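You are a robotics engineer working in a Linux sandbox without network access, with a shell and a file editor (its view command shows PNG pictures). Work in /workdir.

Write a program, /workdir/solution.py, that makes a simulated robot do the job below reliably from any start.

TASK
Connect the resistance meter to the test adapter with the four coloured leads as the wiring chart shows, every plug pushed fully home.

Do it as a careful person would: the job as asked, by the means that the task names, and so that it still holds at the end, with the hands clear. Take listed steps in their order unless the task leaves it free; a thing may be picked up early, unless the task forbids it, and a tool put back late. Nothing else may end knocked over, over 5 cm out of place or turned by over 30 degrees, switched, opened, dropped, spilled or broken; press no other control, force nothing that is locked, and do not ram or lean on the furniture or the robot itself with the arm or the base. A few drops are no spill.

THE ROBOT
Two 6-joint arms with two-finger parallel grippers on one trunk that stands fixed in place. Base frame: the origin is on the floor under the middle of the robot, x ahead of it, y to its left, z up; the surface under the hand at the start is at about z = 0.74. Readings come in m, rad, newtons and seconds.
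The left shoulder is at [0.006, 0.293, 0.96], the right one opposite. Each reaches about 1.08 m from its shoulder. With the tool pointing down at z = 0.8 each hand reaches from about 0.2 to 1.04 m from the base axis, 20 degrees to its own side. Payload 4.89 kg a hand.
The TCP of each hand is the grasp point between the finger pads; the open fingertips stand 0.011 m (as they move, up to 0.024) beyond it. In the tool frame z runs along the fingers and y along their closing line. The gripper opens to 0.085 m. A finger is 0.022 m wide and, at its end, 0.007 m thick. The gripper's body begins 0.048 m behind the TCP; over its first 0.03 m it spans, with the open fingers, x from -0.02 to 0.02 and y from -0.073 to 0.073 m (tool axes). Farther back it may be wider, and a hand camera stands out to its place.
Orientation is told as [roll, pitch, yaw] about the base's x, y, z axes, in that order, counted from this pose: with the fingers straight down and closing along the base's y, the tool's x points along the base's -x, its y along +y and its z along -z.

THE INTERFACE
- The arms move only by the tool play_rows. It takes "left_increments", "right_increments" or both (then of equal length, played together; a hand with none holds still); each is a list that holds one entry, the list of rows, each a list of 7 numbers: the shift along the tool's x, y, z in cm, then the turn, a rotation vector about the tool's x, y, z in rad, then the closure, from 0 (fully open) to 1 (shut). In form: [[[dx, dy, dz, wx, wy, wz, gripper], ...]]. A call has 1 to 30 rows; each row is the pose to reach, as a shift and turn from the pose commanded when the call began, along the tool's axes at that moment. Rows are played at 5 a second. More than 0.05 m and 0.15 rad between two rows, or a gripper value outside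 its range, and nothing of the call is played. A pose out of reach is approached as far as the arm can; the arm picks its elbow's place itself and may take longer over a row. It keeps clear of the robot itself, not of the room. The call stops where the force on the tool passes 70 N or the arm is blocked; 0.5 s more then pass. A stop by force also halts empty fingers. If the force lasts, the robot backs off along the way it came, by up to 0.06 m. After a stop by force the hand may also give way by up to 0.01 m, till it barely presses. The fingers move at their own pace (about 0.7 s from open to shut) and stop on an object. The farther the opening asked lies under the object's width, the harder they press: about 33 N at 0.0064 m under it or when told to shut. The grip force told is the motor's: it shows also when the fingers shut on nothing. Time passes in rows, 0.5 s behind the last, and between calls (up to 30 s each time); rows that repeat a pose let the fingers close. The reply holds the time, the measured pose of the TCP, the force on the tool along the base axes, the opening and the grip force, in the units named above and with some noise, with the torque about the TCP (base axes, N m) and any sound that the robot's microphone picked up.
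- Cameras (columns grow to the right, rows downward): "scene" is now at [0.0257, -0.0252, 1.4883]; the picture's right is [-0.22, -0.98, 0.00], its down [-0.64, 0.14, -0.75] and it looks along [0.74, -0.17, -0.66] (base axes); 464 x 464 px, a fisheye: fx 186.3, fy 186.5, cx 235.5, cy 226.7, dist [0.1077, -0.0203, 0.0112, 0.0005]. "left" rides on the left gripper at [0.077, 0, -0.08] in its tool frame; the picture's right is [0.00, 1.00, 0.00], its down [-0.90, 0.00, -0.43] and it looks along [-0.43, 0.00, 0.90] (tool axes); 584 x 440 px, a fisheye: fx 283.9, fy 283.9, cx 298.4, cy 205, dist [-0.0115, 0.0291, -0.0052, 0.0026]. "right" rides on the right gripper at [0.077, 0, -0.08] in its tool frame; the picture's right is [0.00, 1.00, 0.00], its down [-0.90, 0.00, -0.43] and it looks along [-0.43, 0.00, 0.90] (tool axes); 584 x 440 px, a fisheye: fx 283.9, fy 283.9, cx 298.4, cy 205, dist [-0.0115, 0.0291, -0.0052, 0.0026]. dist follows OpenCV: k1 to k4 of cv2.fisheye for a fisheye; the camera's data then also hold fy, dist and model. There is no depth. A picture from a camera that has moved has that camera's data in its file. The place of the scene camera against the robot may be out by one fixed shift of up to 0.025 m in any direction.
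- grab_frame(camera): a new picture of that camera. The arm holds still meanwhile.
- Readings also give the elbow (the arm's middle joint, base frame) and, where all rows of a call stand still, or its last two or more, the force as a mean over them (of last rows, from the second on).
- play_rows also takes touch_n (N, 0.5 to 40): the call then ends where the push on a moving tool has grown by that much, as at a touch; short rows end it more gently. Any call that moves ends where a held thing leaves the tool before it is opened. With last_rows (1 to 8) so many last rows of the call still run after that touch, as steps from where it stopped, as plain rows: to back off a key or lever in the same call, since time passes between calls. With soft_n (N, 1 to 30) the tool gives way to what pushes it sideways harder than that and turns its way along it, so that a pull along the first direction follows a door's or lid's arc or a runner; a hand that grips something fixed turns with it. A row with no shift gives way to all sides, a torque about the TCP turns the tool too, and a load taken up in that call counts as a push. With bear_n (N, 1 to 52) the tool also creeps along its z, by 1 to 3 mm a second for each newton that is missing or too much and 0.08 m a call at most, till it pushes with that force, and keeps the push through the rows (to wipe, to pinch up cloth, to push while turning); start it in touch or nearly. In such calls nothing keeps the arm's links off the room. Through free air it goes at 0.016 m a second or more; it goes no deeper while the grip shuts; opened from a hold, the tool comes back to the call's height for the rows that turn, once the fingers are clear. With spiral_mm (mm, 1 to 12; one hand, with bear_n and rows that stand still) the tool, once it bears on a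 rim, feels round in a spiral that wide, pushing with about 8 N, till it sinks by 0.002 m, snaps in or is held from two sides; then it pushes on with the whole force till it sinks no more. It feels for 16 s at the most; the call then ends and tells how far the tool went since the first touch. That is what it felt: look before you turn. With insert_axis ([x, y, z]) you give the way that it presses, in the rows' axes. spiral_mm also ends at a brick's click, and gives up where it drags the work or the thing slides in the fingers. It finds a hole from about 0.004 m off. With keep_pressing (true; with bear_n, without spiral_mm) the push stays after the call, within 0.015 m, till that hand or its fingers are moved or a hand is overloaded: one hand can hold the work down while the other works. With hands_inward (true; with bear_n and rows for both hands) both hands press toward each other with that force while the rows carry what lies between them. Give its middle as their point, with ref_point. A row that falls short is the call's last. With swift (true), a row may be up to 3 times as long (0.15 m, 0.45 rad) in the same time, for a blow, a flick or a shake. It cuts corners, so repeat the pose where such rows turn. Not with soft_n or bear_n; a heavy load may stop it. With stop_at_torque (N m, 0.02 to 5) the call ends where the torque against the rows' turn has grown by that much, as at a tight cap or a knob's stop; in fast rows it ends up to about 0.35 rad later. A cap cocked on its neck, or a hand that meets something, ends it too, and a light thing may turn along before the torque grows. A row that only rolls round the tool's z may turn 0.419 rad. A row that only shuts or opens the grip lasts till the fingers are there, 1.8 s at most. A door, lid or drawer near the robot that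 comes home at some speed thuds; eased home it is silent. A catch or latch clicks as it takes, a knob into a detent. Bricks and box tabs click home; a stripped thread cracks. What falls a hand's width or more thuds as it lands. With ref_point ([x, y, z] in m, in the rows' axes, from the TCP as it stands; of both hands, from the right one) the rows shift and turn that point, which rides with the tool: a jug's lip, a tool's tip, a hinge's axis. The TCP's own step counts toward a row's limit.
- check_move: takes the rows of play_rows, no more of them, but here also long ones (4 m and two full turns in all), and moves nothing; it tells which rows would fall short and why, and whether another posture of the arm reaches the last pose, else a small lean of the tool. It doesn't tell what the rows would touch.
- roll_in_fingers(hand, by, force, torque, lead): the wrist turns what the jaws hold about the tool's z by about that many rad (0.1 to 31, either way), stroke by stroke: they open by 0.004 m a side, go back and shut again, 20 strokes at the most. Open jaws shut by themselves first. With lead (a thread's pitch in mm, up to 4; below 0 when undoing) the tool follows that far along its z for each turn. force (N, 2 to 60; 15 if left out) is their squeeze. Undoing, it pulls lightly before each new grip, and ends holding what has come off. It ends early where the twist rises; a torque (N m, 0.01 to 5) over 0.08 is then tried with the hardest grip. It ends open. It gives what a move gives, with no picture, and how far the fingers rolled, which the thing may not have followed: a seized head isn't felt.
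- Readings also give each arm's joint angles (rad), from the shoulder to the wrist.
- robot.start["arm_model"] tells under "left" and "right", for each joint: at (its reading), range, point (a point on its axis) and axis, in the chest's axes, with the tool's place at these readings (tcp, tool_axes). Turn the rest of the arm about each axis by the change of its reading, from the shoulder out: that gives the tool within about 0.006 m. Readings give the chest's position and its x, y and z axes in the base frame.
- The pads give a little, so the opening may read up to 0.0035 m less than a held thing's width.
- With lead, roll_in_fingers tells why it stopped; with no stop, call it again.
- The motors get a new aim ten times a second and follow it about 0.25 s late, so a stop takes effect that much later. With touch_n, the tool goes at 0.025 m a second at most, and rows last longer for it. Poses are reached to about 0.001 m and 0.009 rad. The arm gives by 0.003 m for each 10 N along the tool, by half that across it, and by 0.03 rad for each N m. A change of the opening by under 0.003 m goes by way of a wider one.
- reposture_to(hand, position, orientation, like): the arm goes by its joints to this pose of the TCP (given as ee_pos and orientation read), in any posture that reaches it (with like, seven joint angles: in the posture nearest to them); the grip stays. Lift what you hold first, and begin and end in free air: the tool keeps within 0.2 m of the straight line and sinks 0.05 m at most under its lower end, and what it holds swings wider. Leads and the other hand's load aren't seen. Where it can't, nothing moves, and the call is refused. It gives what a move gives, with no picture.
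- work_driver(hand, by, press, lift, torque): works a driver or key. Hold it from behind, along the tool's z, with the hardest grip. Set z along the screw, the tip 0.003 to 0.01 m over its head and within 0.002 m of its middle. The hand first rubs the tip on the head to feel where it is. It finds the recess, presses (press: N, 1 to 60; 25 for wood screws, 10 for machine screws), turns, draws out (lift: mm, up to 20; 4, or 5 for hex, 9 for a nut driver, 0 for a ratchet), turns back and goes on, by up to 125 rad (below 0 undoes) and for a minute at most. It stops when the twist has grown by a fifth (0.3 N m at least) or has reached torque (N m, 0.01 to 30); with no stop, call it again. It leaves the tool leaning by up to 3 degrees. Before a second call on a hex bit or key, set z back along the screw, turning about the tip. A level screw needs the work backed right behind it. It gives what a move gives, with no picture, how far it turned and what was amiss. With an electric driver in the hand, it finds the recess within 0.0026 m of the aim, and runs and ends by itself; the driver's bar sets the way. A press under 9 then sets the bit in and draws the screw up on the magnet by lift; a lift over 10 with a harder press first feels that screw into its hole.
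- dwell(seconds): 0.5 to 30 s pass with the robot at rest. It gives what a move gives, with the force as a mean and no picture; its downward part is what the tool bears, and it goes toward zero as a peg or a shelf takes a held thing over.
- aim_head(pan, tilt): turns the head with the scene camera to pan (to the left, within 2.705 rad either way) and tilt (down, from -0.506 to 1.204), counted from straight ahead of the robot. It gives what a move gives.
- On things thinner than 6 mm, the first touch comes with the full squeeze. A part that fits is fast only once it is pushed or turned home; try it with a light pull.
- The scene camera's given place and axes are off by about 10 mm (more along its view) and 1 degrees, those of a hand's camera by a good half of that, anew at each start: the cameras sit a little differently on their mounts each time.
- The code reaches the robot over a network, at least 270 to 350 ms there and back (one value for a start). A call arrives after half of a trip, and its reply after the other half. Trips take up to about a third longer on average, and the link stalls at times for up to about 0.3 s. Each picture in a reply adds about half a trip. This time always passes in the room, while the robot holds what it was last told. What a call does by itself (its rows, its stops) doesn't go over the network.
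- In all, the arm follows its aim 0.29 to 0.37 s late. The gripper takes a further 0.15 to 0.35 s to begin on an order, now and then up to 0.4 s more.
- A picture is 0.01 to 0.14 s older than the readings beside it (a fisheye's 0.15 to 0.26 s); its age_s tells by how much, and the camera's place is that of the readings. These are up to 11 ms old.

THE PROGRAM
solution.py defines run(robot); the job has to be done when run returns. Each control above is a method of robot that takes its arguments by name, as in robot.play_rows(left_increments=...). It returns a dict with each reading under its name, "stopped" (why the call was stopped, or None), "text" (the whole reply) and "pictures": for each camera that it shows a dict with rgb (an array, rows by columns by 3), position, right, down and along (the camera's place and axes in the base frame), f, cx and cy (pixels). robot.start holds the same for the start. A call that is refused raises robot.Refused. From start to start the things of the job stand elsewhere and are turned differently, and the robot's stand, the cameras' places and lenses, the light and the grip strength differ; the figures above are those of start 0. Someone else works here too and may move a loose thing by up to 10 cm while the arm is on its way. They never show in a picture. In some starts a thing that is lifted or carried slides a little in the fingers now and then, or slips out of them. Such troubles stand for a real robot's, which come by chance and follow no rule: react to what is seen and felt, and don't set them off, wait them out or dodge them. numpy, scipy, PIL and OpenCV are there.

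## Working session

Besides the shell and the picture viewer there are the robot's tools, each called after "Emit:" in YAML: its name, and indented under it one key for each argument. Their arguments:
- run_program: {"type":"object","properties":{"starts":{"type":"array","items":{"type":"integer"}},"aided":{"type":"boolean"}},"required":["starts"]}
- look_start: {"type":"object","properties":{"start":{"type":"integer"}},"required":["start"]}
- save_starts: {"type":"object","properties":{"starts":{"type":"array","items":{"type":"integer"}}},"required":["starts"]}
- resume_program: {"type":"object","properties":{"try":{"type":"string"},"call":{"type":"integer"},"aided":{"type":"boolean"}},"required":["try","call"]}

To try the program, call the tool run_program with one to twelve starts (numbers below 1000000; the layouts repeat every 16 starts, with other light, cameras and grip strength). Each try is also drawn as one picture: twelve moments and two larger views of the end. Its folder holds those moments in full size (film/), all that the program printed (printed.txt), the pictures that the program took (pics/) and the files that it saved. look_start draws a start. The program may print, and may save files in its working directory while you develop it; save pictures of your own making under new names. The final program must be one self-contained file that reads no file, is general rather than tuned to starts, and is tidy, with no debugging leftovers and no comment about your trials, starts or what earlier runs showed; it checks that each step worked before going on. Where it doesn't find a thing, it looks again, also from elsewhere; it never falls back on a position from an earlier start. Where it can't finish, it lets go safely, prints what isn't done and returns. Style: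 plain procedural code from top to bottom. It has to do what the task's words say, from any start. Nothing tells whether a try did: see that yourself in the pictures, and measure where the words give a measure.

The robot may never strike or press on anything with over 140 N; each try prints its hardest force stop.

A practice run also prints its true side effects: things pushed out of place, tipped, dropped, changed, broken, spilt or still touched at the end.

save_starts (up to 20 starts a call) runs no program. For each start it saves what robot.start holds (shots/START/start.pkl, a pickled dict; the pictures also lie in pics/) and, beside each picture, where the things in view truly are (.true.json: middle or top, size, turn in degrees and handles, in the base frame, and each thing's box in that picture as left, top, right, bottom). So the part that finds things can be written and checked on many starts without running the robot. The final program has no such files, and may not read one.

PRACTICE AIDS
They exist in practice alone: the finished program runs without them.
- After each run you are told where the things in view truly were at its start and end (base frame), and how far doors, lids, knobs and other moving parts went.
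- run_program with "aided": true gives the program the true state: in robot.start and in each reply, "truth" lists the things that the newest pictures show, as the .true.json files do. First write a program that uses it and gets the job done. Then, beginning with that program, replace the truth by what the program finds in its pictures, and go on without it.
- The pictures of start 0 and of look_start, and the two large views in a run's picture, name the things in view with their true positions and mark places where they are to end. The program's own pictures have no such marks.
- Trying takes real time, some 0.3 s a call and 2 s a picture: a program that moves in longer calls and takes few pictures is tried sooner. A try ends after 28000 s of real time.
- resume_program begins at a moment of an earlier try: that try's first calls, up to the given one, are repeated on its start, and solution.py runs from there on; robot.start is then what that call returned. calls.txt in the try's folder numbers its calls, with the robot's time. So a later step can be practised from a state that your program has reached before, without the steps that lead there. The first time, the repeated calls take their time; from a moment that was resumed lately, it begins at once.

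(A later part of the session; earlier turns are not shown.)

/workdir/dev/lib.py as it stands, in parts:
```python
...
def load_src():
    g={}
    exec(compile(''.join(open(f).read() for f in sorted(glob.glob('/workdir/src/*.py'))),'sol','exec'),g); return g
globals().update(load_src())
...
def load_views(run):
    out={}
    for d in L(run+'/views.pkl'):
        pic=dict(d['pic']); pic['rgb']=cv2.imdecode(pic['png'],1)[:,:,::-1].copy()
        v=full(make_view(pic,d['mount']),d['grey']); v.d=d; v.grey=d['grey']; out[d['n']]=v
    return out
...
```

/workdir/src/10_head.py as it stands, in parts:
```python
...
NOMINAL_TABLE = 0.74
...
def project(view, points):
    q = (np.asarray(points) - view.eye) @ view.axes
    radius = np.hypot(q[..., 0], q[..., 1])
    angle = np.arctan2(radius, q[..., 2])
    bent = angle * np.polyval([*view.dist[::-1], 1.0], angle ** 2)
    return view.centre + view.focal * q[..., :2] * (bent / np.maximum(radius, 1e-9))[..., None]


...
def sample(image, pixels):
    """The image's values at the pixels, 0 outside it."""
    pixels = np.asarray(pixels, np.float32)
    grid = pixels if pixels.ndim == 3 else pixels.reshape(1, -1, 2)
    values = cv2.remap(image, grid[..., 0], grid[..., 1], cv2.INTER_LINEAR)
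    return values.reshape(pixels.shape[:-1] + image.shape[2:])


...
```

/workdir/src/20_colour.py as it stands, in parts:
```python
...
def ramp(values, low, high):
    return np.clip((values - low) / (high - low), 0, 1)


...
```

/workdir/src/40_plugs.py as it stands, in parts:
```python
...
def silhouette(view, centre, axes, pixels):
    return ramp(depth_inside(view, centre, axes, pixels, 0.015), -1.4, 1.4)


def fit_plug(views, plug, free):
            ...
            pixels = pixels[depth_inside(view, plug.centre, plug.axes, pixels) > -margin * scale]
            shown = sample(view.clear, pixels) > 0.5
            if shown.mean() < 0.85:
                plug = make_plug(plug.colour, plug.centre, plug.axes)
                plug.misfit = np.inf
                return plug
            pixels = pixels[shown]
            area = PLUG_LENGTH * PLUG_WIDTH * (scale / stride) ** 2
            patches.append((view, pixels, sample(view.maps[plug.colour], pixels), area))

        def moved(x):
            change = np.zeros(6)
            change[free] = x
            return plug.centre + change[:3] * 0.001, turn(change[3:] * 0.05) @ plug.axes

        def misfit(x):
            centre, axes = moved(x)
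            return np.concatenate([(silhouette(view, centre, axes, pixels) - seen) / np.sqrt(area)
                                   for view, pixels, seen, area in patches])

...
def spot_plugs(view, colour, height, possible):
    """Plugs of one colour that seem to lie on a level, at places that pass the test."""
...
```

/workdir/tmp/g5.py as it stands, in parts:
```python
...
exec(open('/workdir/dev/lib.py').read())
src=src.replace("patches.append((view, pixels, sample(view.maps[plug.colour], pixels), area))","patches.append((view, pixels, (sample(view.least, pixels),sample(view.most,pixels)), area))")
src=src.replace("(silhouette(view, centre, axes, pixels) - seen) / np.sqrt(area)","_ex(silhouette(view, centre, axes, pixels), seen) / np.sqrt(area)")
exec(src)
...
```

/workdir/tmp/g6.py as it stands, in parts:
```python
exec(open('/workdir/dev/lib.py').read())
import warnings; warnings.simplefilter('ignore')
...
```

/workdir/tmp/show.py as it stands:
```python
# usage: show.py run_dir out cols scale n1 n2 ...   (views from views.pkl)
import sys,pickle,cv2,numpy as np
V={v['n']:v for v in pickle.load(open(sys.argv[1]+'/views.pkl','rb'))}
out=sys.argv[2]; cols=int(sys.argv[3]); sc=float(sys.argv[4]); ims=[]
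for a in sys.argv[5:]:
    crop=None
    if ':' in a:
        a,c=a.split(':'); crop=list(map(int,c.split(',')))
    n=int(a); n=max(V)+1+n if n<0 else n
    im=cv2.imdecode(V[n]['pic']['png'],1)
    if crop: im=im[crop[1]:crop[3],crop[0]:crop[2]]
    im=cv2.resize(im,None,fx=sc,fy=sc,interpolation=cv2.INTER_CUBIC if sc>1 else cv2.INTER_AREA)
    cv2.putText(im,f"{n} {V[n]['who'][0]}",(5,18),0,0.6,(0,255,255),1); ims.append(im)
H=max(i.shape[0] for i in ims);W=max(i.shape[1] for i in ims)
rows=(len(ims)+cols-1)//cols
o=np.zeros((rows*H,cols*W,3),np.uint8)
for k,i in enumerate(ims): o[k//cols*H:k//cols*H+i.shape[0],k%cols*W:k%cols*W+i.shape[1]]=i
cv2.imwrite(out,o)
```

View /workdir/tmp/a.png

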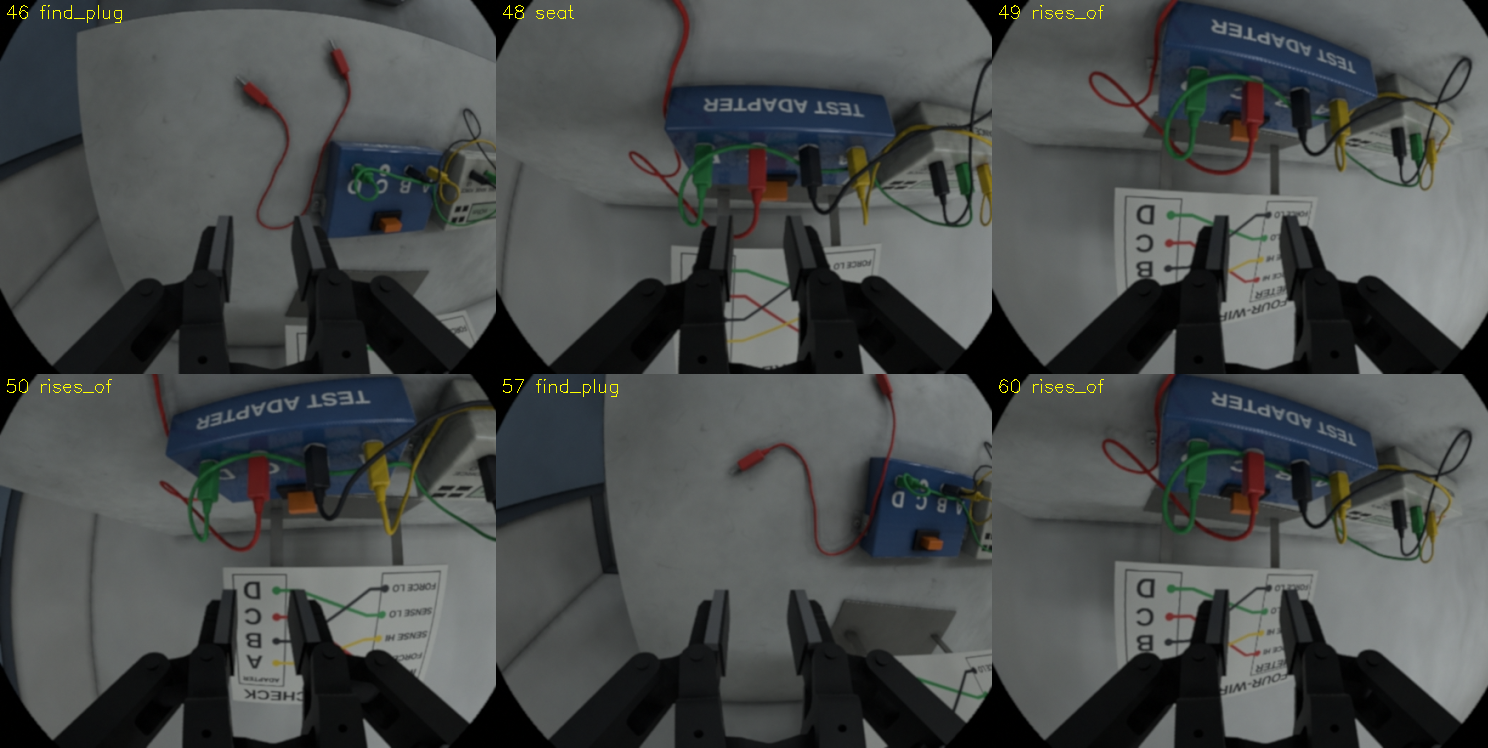

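View /workdir/tmp/b.png

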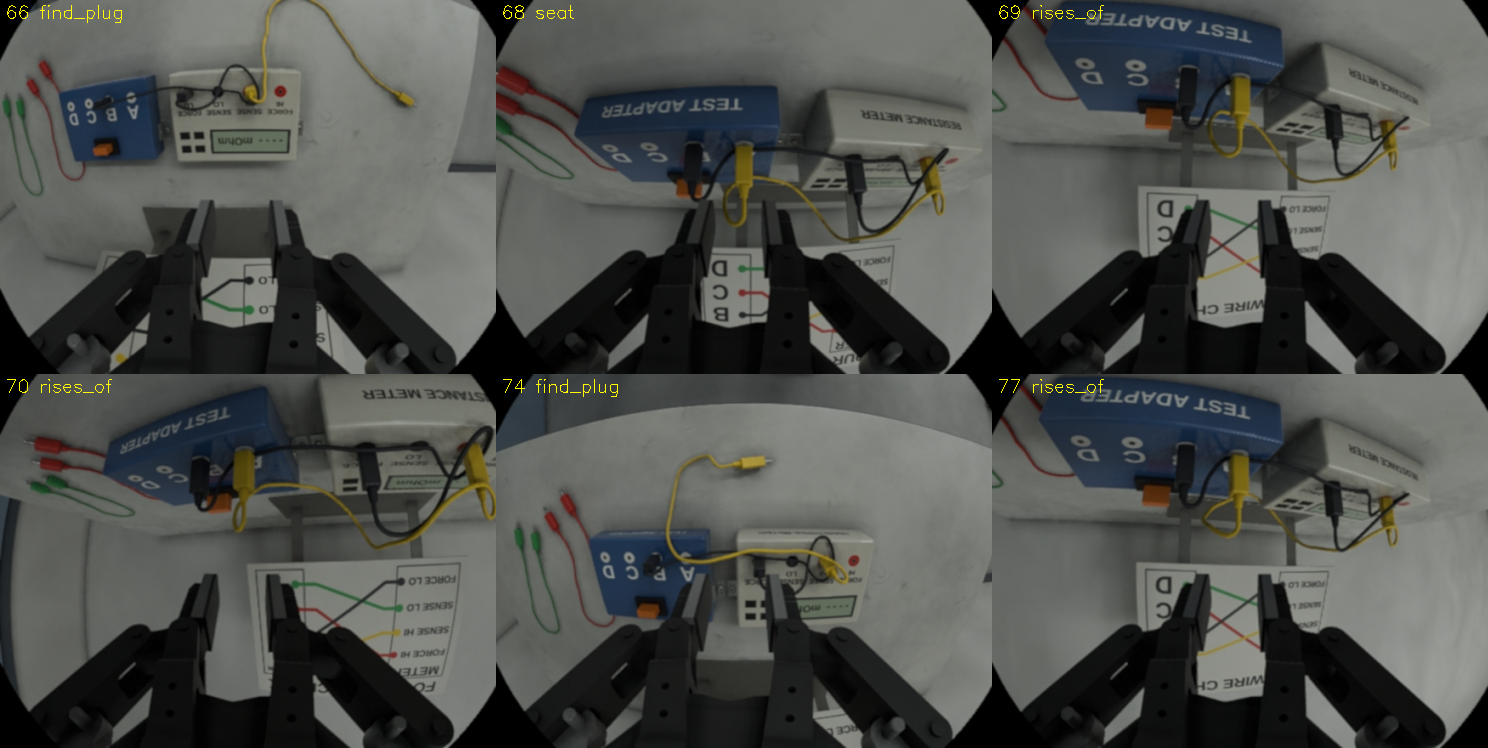

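```bash
cd /workdir && grep -E "\] (measure|free_spot|=====|fetch|pick|bring_over)" runs/015_start32/log.txt | cut -c1-190 | awk '/advance yellow 4/{exit} 1'; python3 tmp/show.py runs/015_start32 tmp/a.png 3 0.85 19 22 26 28 40 56
```

```text
[  78.3 v16 c37] ===== advance black 3 seated {}
[  90.4 v18 c42] measure left <black [776.4  16.4 746.5] a[-80.  60.   0.] m0.10> -> <black [776.   16.3 746.5] a[-81.  59.   0.] m0.12> 
[  90.4 v18 c42] free_spot  -> ([726.3 141.  767.9], rpy[  0.  -14.3 -51.4]) 
[  99.1 v18 c46] pick (left, <black [776.   16.3 746.5] a[-81.  59.   0.] m0.12>, ([771.1  19.9 767.9], rpy[  0.  -14.3 -36.3]), 0.0300) -> None 
[ 106.8 v18 c50] fetch (<black [776.   16.3 746.5] a[-81.  59.   0.] m0.12>, 3) -> True 
[ 106.8 v18 c50] ===== advance black 3 seated {}
[ 113.9 v20 c54] measure left <black [728.5 138.3 746.5] a[-62.  78.   0.] m0.03> -> <black [728.2 138.2 746.5] a[-62.  78.   0.] m0.08> 
[ 130.9 v20 c60] pick (right, <black [728.2 138.2 746.5] a[-62.  78.   0.] m0.08>, ([737.7 126.2 766.5], rpy[ -0.   45.  -51.5]), 0.0300) -> None 
[ 139.5 v20 c62] bring_over (right, 3) -> None 
[ 158.5 v21 c71] ===== advance black 5 seated {3: 'black'}
[ 183.4 v26 c82] measure left <black [746.5 -24.5 746.5] a[-15.  99.   0.] m0.20> -> <black [744.8 -24.8 746.5] a[-18.  98.   0.] m0.19> 
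[ 183.4 v26 c82] free_spot  -> ([695.8  26.2 768.2], rpy[  0.  -28.6 -69.1]) 
[ 199.9 v26 c87] pick (right, <black [744.8 -24.8 746.5] a[-18.  98.   0.] m0.19>, ([742.7 -13.2 768.2], rpy[  0.  -28.6 -79.6]), 0.0300) -> None 
[ 207.2 v26 c91] fetch (<black [744.8 -24.8 746.5] a[-18.  98.   0.] m0.19>, 5) -> True 
[ 207.2 v26 c91] ===== advance black 5 seated {3: 'black'}
[ 281.3 v39 c121] measure right <black [710.7   7.3 746.5] a[ 31. -95.   0.] m0.23> -> None 
[ 286.9 v40 c123] measure right <black [705.7  15.3 746.5] a[-23.  97.   0.] m0.26> -> <black [705.6  15.6 746.1] a[-23.  97.   1.] m0.08> 
[ 286.9 v40 c123] free_spot  -> ([700.   55.8 766.3], rpy[  0.   -0.3 -77.9]) 
[ 295.6 v40 c127] pick (right, <black [705.6  15.6 746.1] a[-23.  97.   1.] m0.08>, ([705.6  15.6 765.9], rpy[  0.   0. -77.]), 0.0300) -> None 
[ 302.8 v40 c131] fetch (<black [705.6  15.6 746.1] a[-23.  97.   1.] m0.08>, 5) -> True 
[ 302.8 v40 c131] ===== advance black 5 seated {3: 'black'}
[ 359.8 v49 c153] measure right <black [708.6  45.  746.5] a[   2. -100.    0.] m0.20> -> <black [711.1  34.7 759.4] a[-10. -47. -88.] m0.16> 
[ 359.8 v49 c153] fetch (<black [711.1  34.7 759.4] a[-10. -47. -88.] m0.16>, 5) -> False cpu 4.0
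[ 394.9 v55 c166] measure left <black [707.3  55.1 746.5] a[13. 99.  0.] m0.27> -> <black [705.7  57.  746.5] a[  6. 100.   0.] m0.22> 
[ 410.6 v55 c171] pick (right, <black [705.7  57.  746.5] a[  6. 100.   0.] m0.22>, ([704.8  41.7 766.5], rpy[  0.   45.  -93.4]), 0.0300) -> None 
[ 424.0 v55 c173] bring_over (right, 5) -> None 
[ 442.6 v56 c182] ===== advance yellow 1 seated {3: 'black', 5: 'black'}
[ 453.1 v58 c187] measure left <yellow [822.7 271.  746.5] a[-99. -12.   0.] m0.01> -> <yellow [823.  270.8 746.5] a[-99. -13.   0.] m0.02> 
[ 453.1 v58 c187] free_spot  -> ([775.  290.8 765.9], rpy[ 0.   0.  -0.2]) 
[ 463.1 v58 c191] pick (left, <yellow [823.  270.8 746.5] a[-99. -13.   0.] m0.02>, ([823.  270.8 765.9], rpy[0.  0.  7.3]), 0.0300) -> None 
[ 470.2 v58 c195] fetch (<yellow [823.  270.8 746.5] a[-99. -13.   0.] m0.02>, 1) -> True 
[ 470.2 v58 c195] ===== advance yellow 1 seated {3: 'black', 5: 'black'}
[ 475.8 v60 c199] measure left <yellow [774.8 291.4 746.5] a[-100.    1.    0.] m0.01> -> <yellow [774.6 291.6 746.5] a[-100.    2.    0.] m0.01> 
[ 484.0 v60 c203] pick (left, <yellow [774.6 291.6 746.5] a[-100.    2.    0.] m0.01>, ([786.6 291.4 767.8], rpy[ 0. 35. -1.]), 0.0300) -> None 
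[ 492.6 v60 c205] bring_over (left, 1) -> None 
```

View /workdir/tmp/a.png

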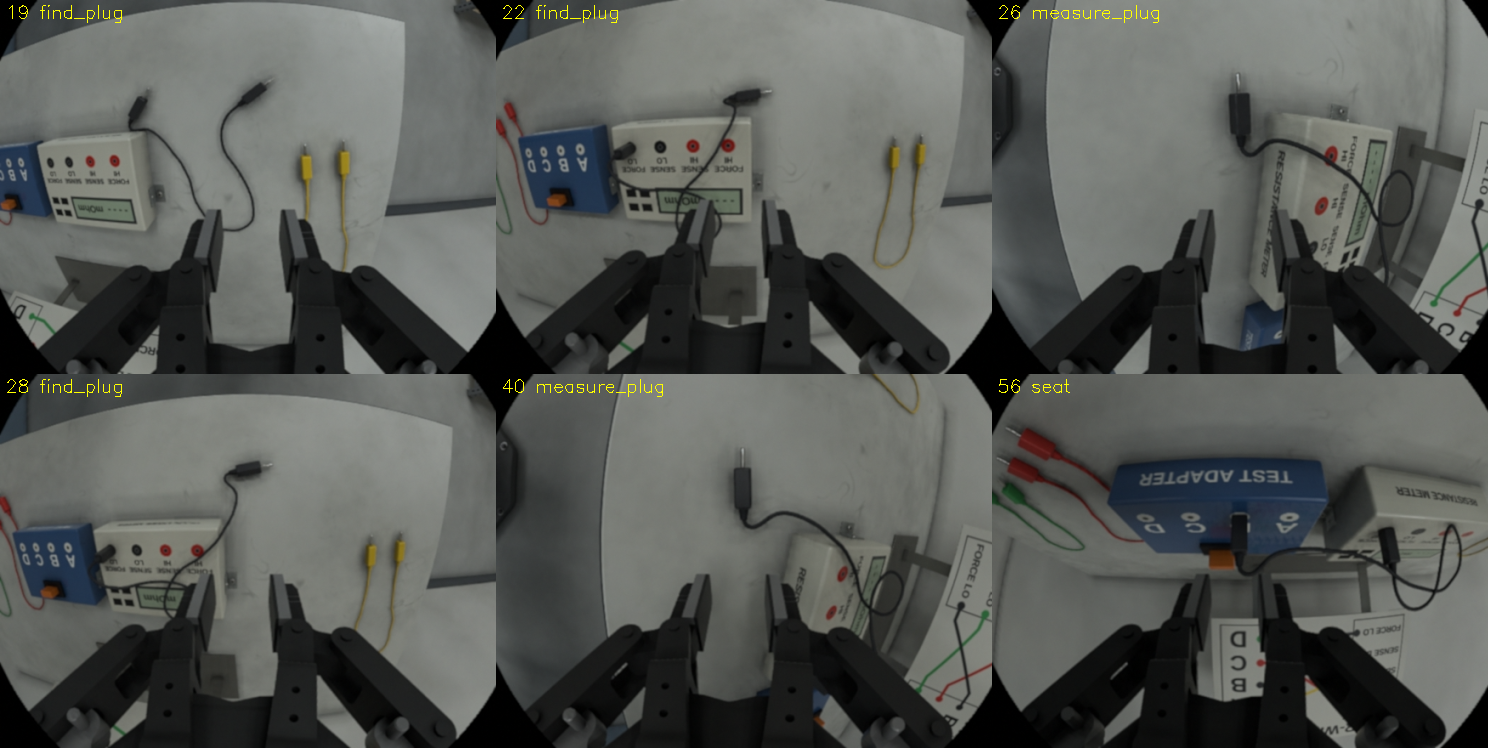

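```bash
cd /workdir && awk '/advance yellow 4/{f=1} f' runs/015_start32/log.txt | cut -c1-230 | head -34; python3 tmp/show.py runs/015_start32 tmp/a.png 3 0.85 61 62 63 64 65 67
```

```text
[ 510.0 v61 c214] ===== advance yellow 4 seated {3: 'black', 5: 'black', 1: 'yellow'}
[ 513.5 v61 c215]    play l 9 {} ([859.8 213.2 990.1], rpy[-0.  -2.9  0. ]) err [ 3.4 -0.4 -2.5] [ 2.4 15.  10. ] F [0.1, 1.0, 0.2] gap 0.0259  
[ 513.5 v62 c216]    view l find_plug 
[ 517.5 v62 c217]    play l 9 {} ([882.  246.1 841.1], rpy[-31.5   5.7  41.5]) err [ 2.7 -0.8 -1.2] [-12.9  13.    2.1] F [-0.8, 0.5, -0.4] gap 0.0259  
[ 517.5 v63 c218]    view l measure_plug 
[ 517.5 v63 c218] measure left <yellow [887.  169.6 746.5] a[75. 66.  0.] m0.01> -> <yellow [886.9 169.9 746.5] a[75. 66.  0.] m0.02> 
[ 517.5 v63 c218] free_spot  -> ([805.  189.9 765.9], rpy[ 0.   0.  75.6]) 
[ 520.9 v63 c219]    play l 5 {} ([886.9 169.9 815.9], rpy[-0.   0.  41.4]) err [ 2.6 -2.3 -2.6] [-14.   11.9   8.2] F [0.1, 0.3, 0.1] gap 0.0299  
[ 522.2 v63 c220]    play l 2 {} ([886.9 169.9 783.9], rpy[-0.   0.  41.4]) err [ 3.5 -1.9 -2.8] [-13.   11.9   8.2] F [-0.2, 0.1, -0.7] gap 0.0299  
[ 524.2 v63 c221]    play l 5 {'touch_n': 5.0} ([886.9 169.9 765.9], rpy[ 0.   0.  41.4]) err [ 2.1 -0.9 -1.3] [-13.   11.9   8.2] F [0.5, 0.4, 0.3] gap 0.0299  
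[ 525.5 v63 c222]    play l 2 {'touch_n': 5.0} ([885.2 170.6 767. ], rpy[ 0.   0.  41.4]) err [ 1.9 -1.2 -1.4] [-13.   11.9   8.2] F [-0.3, 0.2, 0.2] gap 0.0299  
[ 527.2 v63 c223]    play l 2 {} ([885.2 170.6 767. ], rpy[ 0.   0.  41.4]) err [ 1.9 -1.2 -1.5] [-13.   11.9   8.2] F [-0.1, 0.4, 0.0] gap 0.0139  
[ 527.2 v63 c223] pick (left, <yellow [886.9 169.9 746.5] a[75. 66.  0.] m0.02>, ([886.9 169.9 765.9], rpy[ 0.   0.  41.4]), 0.0300) -> None 
[ 529.8 v63 c224]    play l 8 {} ([805.  189.9 779.9], rpy[ 0.   0.  75.6]) err [ 0.7 -0.1 -1.1] [-16.    4.9  14.6] F [-0.2, -0.8, -0.8] gap 0.0139  
[ 531.9 v63 c225]    play l 4 {'touch_n': 2.5} ([805.  189.9 764.9], rpy[ 0.   0.  75.6]) err [ 1.4 -1.3  1.1] [-16.    4.9  14.6] F [0.5, -0.2, 0.1] gap 0.0139 row 4 (left hand): touch 
[ 533.6 v63 c226]    play l 2 {} ([806.4 188.6 766. ], rpy[ 0.9  0.3 74.7]) err [0. 0. 0.] [0. 0. 0.] F [-0.4, -0.1, 0.1] gap 0.03  
[ 535.1 v63 c227]    play l 3 {} ([806.4 188.6 816. ], rpy[ 0.9  0.3 74.7]) err [0.  1.2 0.5] [ 0.  0. -0.] F [-0.2, 0.0, 0.1] gap 0.03  
[ 535.1 v63 c227] lay_down (left, ([805.  189.9 765.9], rpy[ 0.   0.  75.6])) -> None 
[ 535.1 v63 c227] fetch (<yellow [886.9 169.9 746.5] a[75. 66.  0.] m0.02>, 4) -> True 
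[ 535.1 v63 c227] ===== advance yellow 4 seated {3: 'black', 5: 'black', 1: 'yellow'}
[ 538.2 v63 c228]    play l 11 {} ([871.9 189.  988. ], rpy[-0.   5.7 -0. ]) err [-0.3  1.1 -0.8] [ 0.4 -3.  -4. ] F [-0.2, 0.4, -0.4] gap 0.03  
[ 538.2 v64 c229]    view l find_plug 
[ 543.5 v64 c230]    play l 14 {} ([ 725.  -169.8  961.2], rpy[ 28.6   5.7 -81.8]) err [ 0.9  1.6 -1.9] [-0.5  6.9 -2.1] F [0.1, -1.6, 0.5] gap 0.03  
[ 543.5 v65 c231]    view l measure_plug 
[ 543.5 v65 c231] measure left <yellow [ 806.9 -118.1  802.3] a[-14.  99.   0.] m0.20> -> <yellow [805.6 -92.8 812.7] a[  -6.    2. -100.] m0.12> 
[ 543.5 v65 c231] free_spot  -> ([722.2  55.4 776.6], rpy[  0.   45.  -58.7]) cpu 3.2
[ 554.7 v65 c232]    play l 15 {} ([ 560.1  462.3 1019.5], rpy[0. 0. 0.]) err [-4.4  4.1 -0.4] [ 5. -2. -3.] F [1.0, 0.7, 0.2] gap 0.03  
[ 559.7 v65 c233]    play r 16 {} ([805.6 -92.8 882.2], rpy[0.  0.  8.1]) err [ 4.7 -1.9 -2.6] [-2.  9.  7.] F [-1.0, -0.4, 0.0] gap 0.0301  
[ 561.0 v65 c234]    play r 2 {} ([805.6 -92.8 850.2], rpy[0.  0.  8.1]) err [ 1.9 -2.9 -2.5] [-2.  7.  7.] F [0.4, 0.6, 2.7] gap 0.0301  
[ 562.9 v65 c235]    play r 5 {'touch_n': 5.0} ([805.6 -92.8 832.2], rpy[0.  0.  8.1]) err [ 1.5 -1.4 -0.8] [-0.  7.  7.] F [0.2, 0.1, 1.6] gap 0.0301  
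[ 565.1 v65 c236]    play r 2 {'touch_n': 5.0} ([804.4 -91.7 832.8], rpy[0.  0.  8.1]) err [ 2.2 -0.6 -1.8] [-0.  9.  7.] F [-0.2, -0.3, 1.9] gap 0.0301  
[ 566.8 v65 c237]    play r 2 {} ([804.4 -91.7 832.8], rpy[0.  0.  8.1]) err [ 1.9  1.9 -1.5] [-5.  9. -1.] F [-0.1, 3.1, 2.5] gap 0.0174  ['heard: pop']
[ 566.8 v65 c237] pick TROUBLE a cable is caught beside the yellow plug
[ 566.8 v65 c237] fetch TROUBLE a cable is caught beside the yellow plug
```

View /workdir/tmp/a.png

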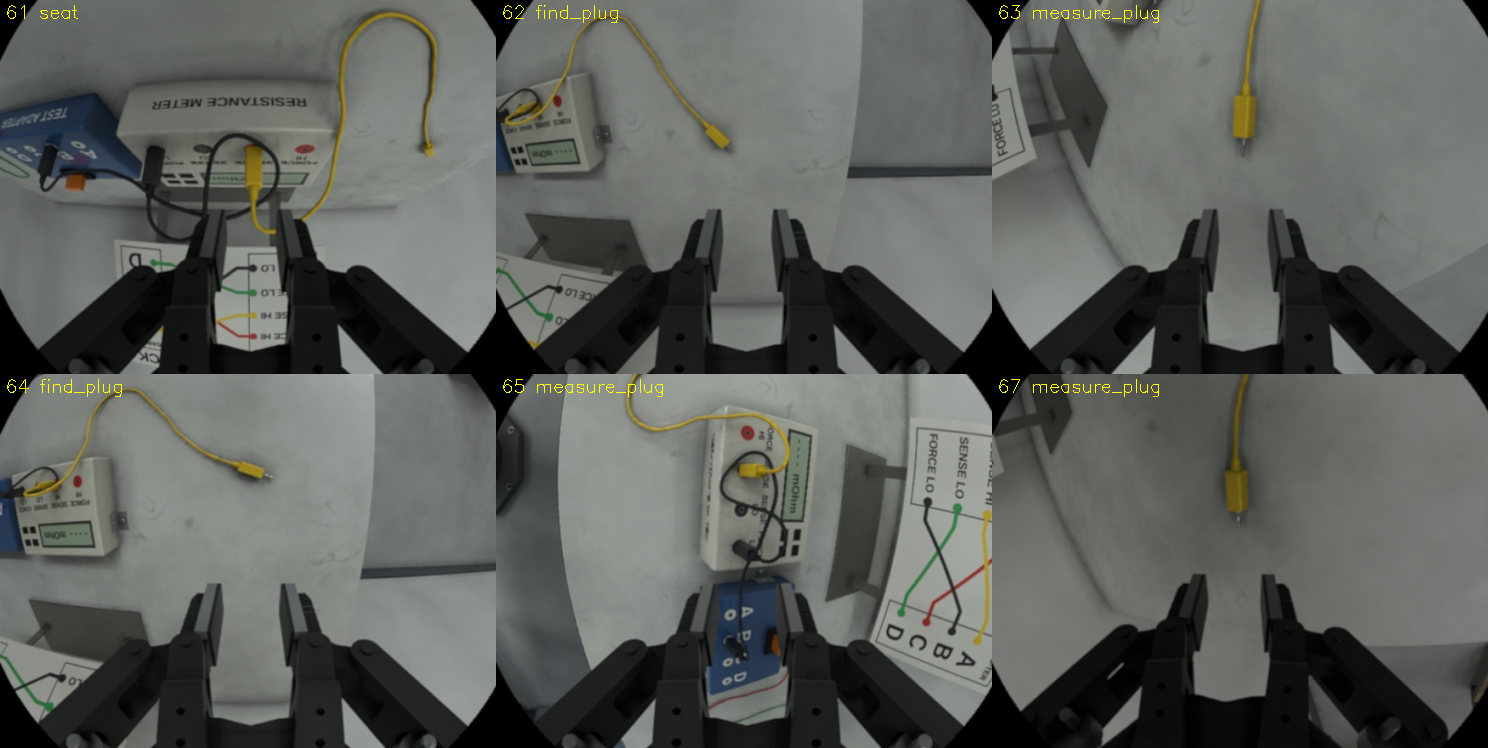

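```bash
cd /workdir && cat > tmp/ends.py <<'E'
import sys,pickle,cv2,numpy as np
T=[]
for run in sys.argv[2:]:
    V=pickle.load(open(run+'/views.pkl','rb')); im=cv2.imdecode(V[-1]['pic']['png'],1)[20:250,110:490]
    im=np.clip(im*(150/np.median(im)),0,255).astype(np.uint8); im=cv2.resize(im,None,fx=1.3,fy=1.3,interpolation=cv2.INTER_CUBIC)
    cv2.putText(im,run[5:],(4,16),0,0.55,(0,0,255),1); T.append(im)
while len(T)%3: T.append(T[0]*0)
cv2.imwrite(sys.argv[1],np.vstack([np.hstack(T[i:i+3]) for i in range(0,len(T),3)]))
E
python3 tmp/ends.py tmp/a.png runs/011_start{17,19,20,22,39} runs/015_start{30,29,41} runs/010_start{21,23,24,26}; python3 -c "
import pickle;S=pickle.load(open('shots/0/start.pkl','rb'));print(S['arm_model']['right']['range'])"
```

```text
[[-2.96706, 2.96706], [-1.65806, 1.95477], [0.0, 0.0], [0.03491, 2.86234], [-1.15192, 4.76475], [-2.96706, 2.96706], [-3.05433, 3.05433]]
```

View /workdir/tmp/a.png

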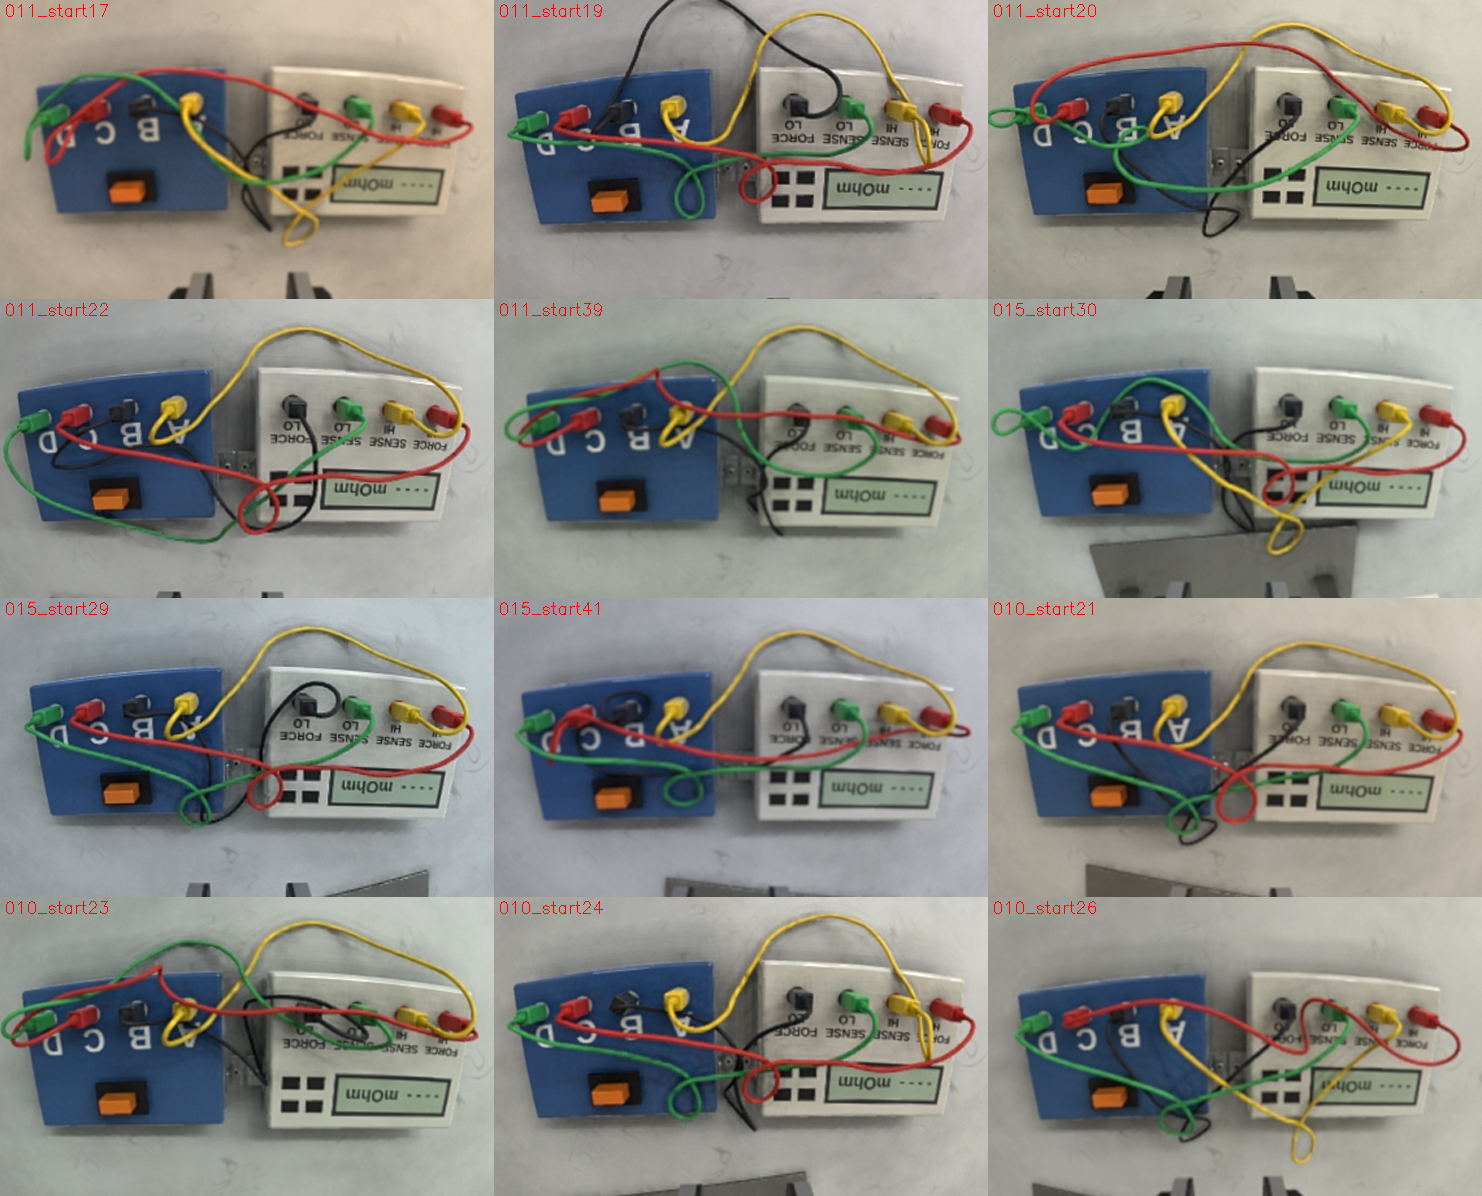

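```bash
cd /workdir && cat > tmp/g8.py <<'E'
import glob
src=''.join(open(f).read() for f in sorted(glob.glob('/workdir/src/*.py')))
exec(open('/workdir/dev/lib.py').read())
src=src.replace("patches.append((view, pixels, sample(view.maps[plug.colour], pixels), area))","patches.append((view, pixels, (sample(view.least, pixels),sample(view.most,pixels)), area))")
src=src.replace("(silhouette(view, centre, axes, pixels) - seen) / np.sqrt(area)","_ex(silhouette(view, centre, axes, pixels), seen) / np.sqrt(area)")
exec(src)
def _ex(s,b): return s-np.clip(s,*b)
def setmaps(view,grey,mode):
    rgb = cv2.GaussianBlur(view.rgb, (0, 0), 0.6) / grey.astype(np.float32)
    hue, _, value = cv2.split(cv2.cvtColor(rgb, cv2.COLOR_RGB2HSV))
    vivid = (value - rgb.min(axis=2)) / (value + 0.06)
    span = int(0.035 * view.focal[0] / max(view.eye[2] - NOMINAL_TABLE, 0.12)) | 1
    surroundings = np.minimum(cv2.morphologyEx(value, cv2.MORPH_CLOSE, np.ones((span, span), np.uint8)), 1) + 0.001
    ratio=value/surroundings; g=ramp(vivid, 0.40, 0.27)
    a,b=[((.6,.38),(.6,.38)),((.5,.33),(.72,.56))][mode]
    view.least=ramp(ratio,*a)*g; view.most=ramp(ratio,*b)*g
tiles=[]
for run,items in (('runs/015_start32',[(22,(.7448,-.0248)),(24,(.7448,-.0248)),(27,(.7056,.0156)),(28,(.7056,.0156)),(30,(.7056,.0156)),(41,(.7057,.057)),(42,(.7057,.057)),(48,(.7057,.057))]),('runs/015_start29',[(24,None),(25,None),(26,None)])):
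    V=load_views(run)
    for n,c in items:
        v=V[n]; out=''
        c=np.array([*(c or (0.705,-0.047)),0.747])
        for mode in (0,1):
            setmaps(v,v.grey,mode)
            ps=spot_plugs(v,'black',0.74,lambda p:np.linalg.norm(p-c)<0.05)
            out+=' | '+' '.join(f'{p.misfit:.2f} {np.round(p.centre[:2]*1000)} {np.degrees(np.arctan2(p.axes[1,0],p.axes[0,0])):.0f}' for p in ps[:1])
            if ps: c=ps[0].centre
        print(run[5:],n,v.d['who'][0],out)
        p=project(v,c).astype(int); h=35
        pad=lambda im:cv2.copyMakeBorder(im,h,h,h,h,0)[p[1]:p[1]+2*h,p[0]:p[0]+2*h]
        g=lambda x:cv2.cvtColor(pad((np.clip(x,0,1)*255).astype(np.uint8)),cv2.COLOR_GRAY2RGB)
        t=np.vstack([pad(np.clip(v.rgb*1.5,0,255).astype(np.uint8)),g(v.maps['black']),g((v.least+v.most)/2)])
        if t.shape[:2]==(210,70): tiles.append(t)
cv2.imwrite('tmp/a.png',cv2.resize(np.hstack(tiles),None,fx=2,fy=2,interpolation=cv2.INTER_CUBIC)[:,:,::-1])
E
python3 tmp/g8.py
```

```text
015_start32 22 find_plug  | 0.36 [748. -28.] 103 | 0.18 [747. -27.] 102
015_start32 24 find_plug  | 0.31 [747. -26.] 102 | 0.16 [747. -26.] 101
015_start32 27 find_plug  | 0.26 [706.  15.] 104 | 0.09 [706.  15.] 103
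015_start32 28 find_plug  | 0.26 [706.  15.] 104 | 0.09 [706.  15.] 102
015_start32 30 find_plug  | 0.27 [706.  15.] 102 | 0.11 [707.  15.] 101
015_start32 41 find_plug  |  | 
015_start32 42 find_plug  |  | 
015_start32 48 measure_plug  | 0.14 [704.  56.] 89 | 0.02 [704.  56.] 89
015_start29 24 find_plug  | 0.28 [731. -66.] 59 | 0.07 [731. -66.] 60
015_start29 25 find_plug  | 0.28 [729. -65.] 63 | 0.11 [729. -65.] 65
015_start29 26 find_plug  | 0.37 [730. -66.] 69 | 0.28 [728. -70.] -113
```

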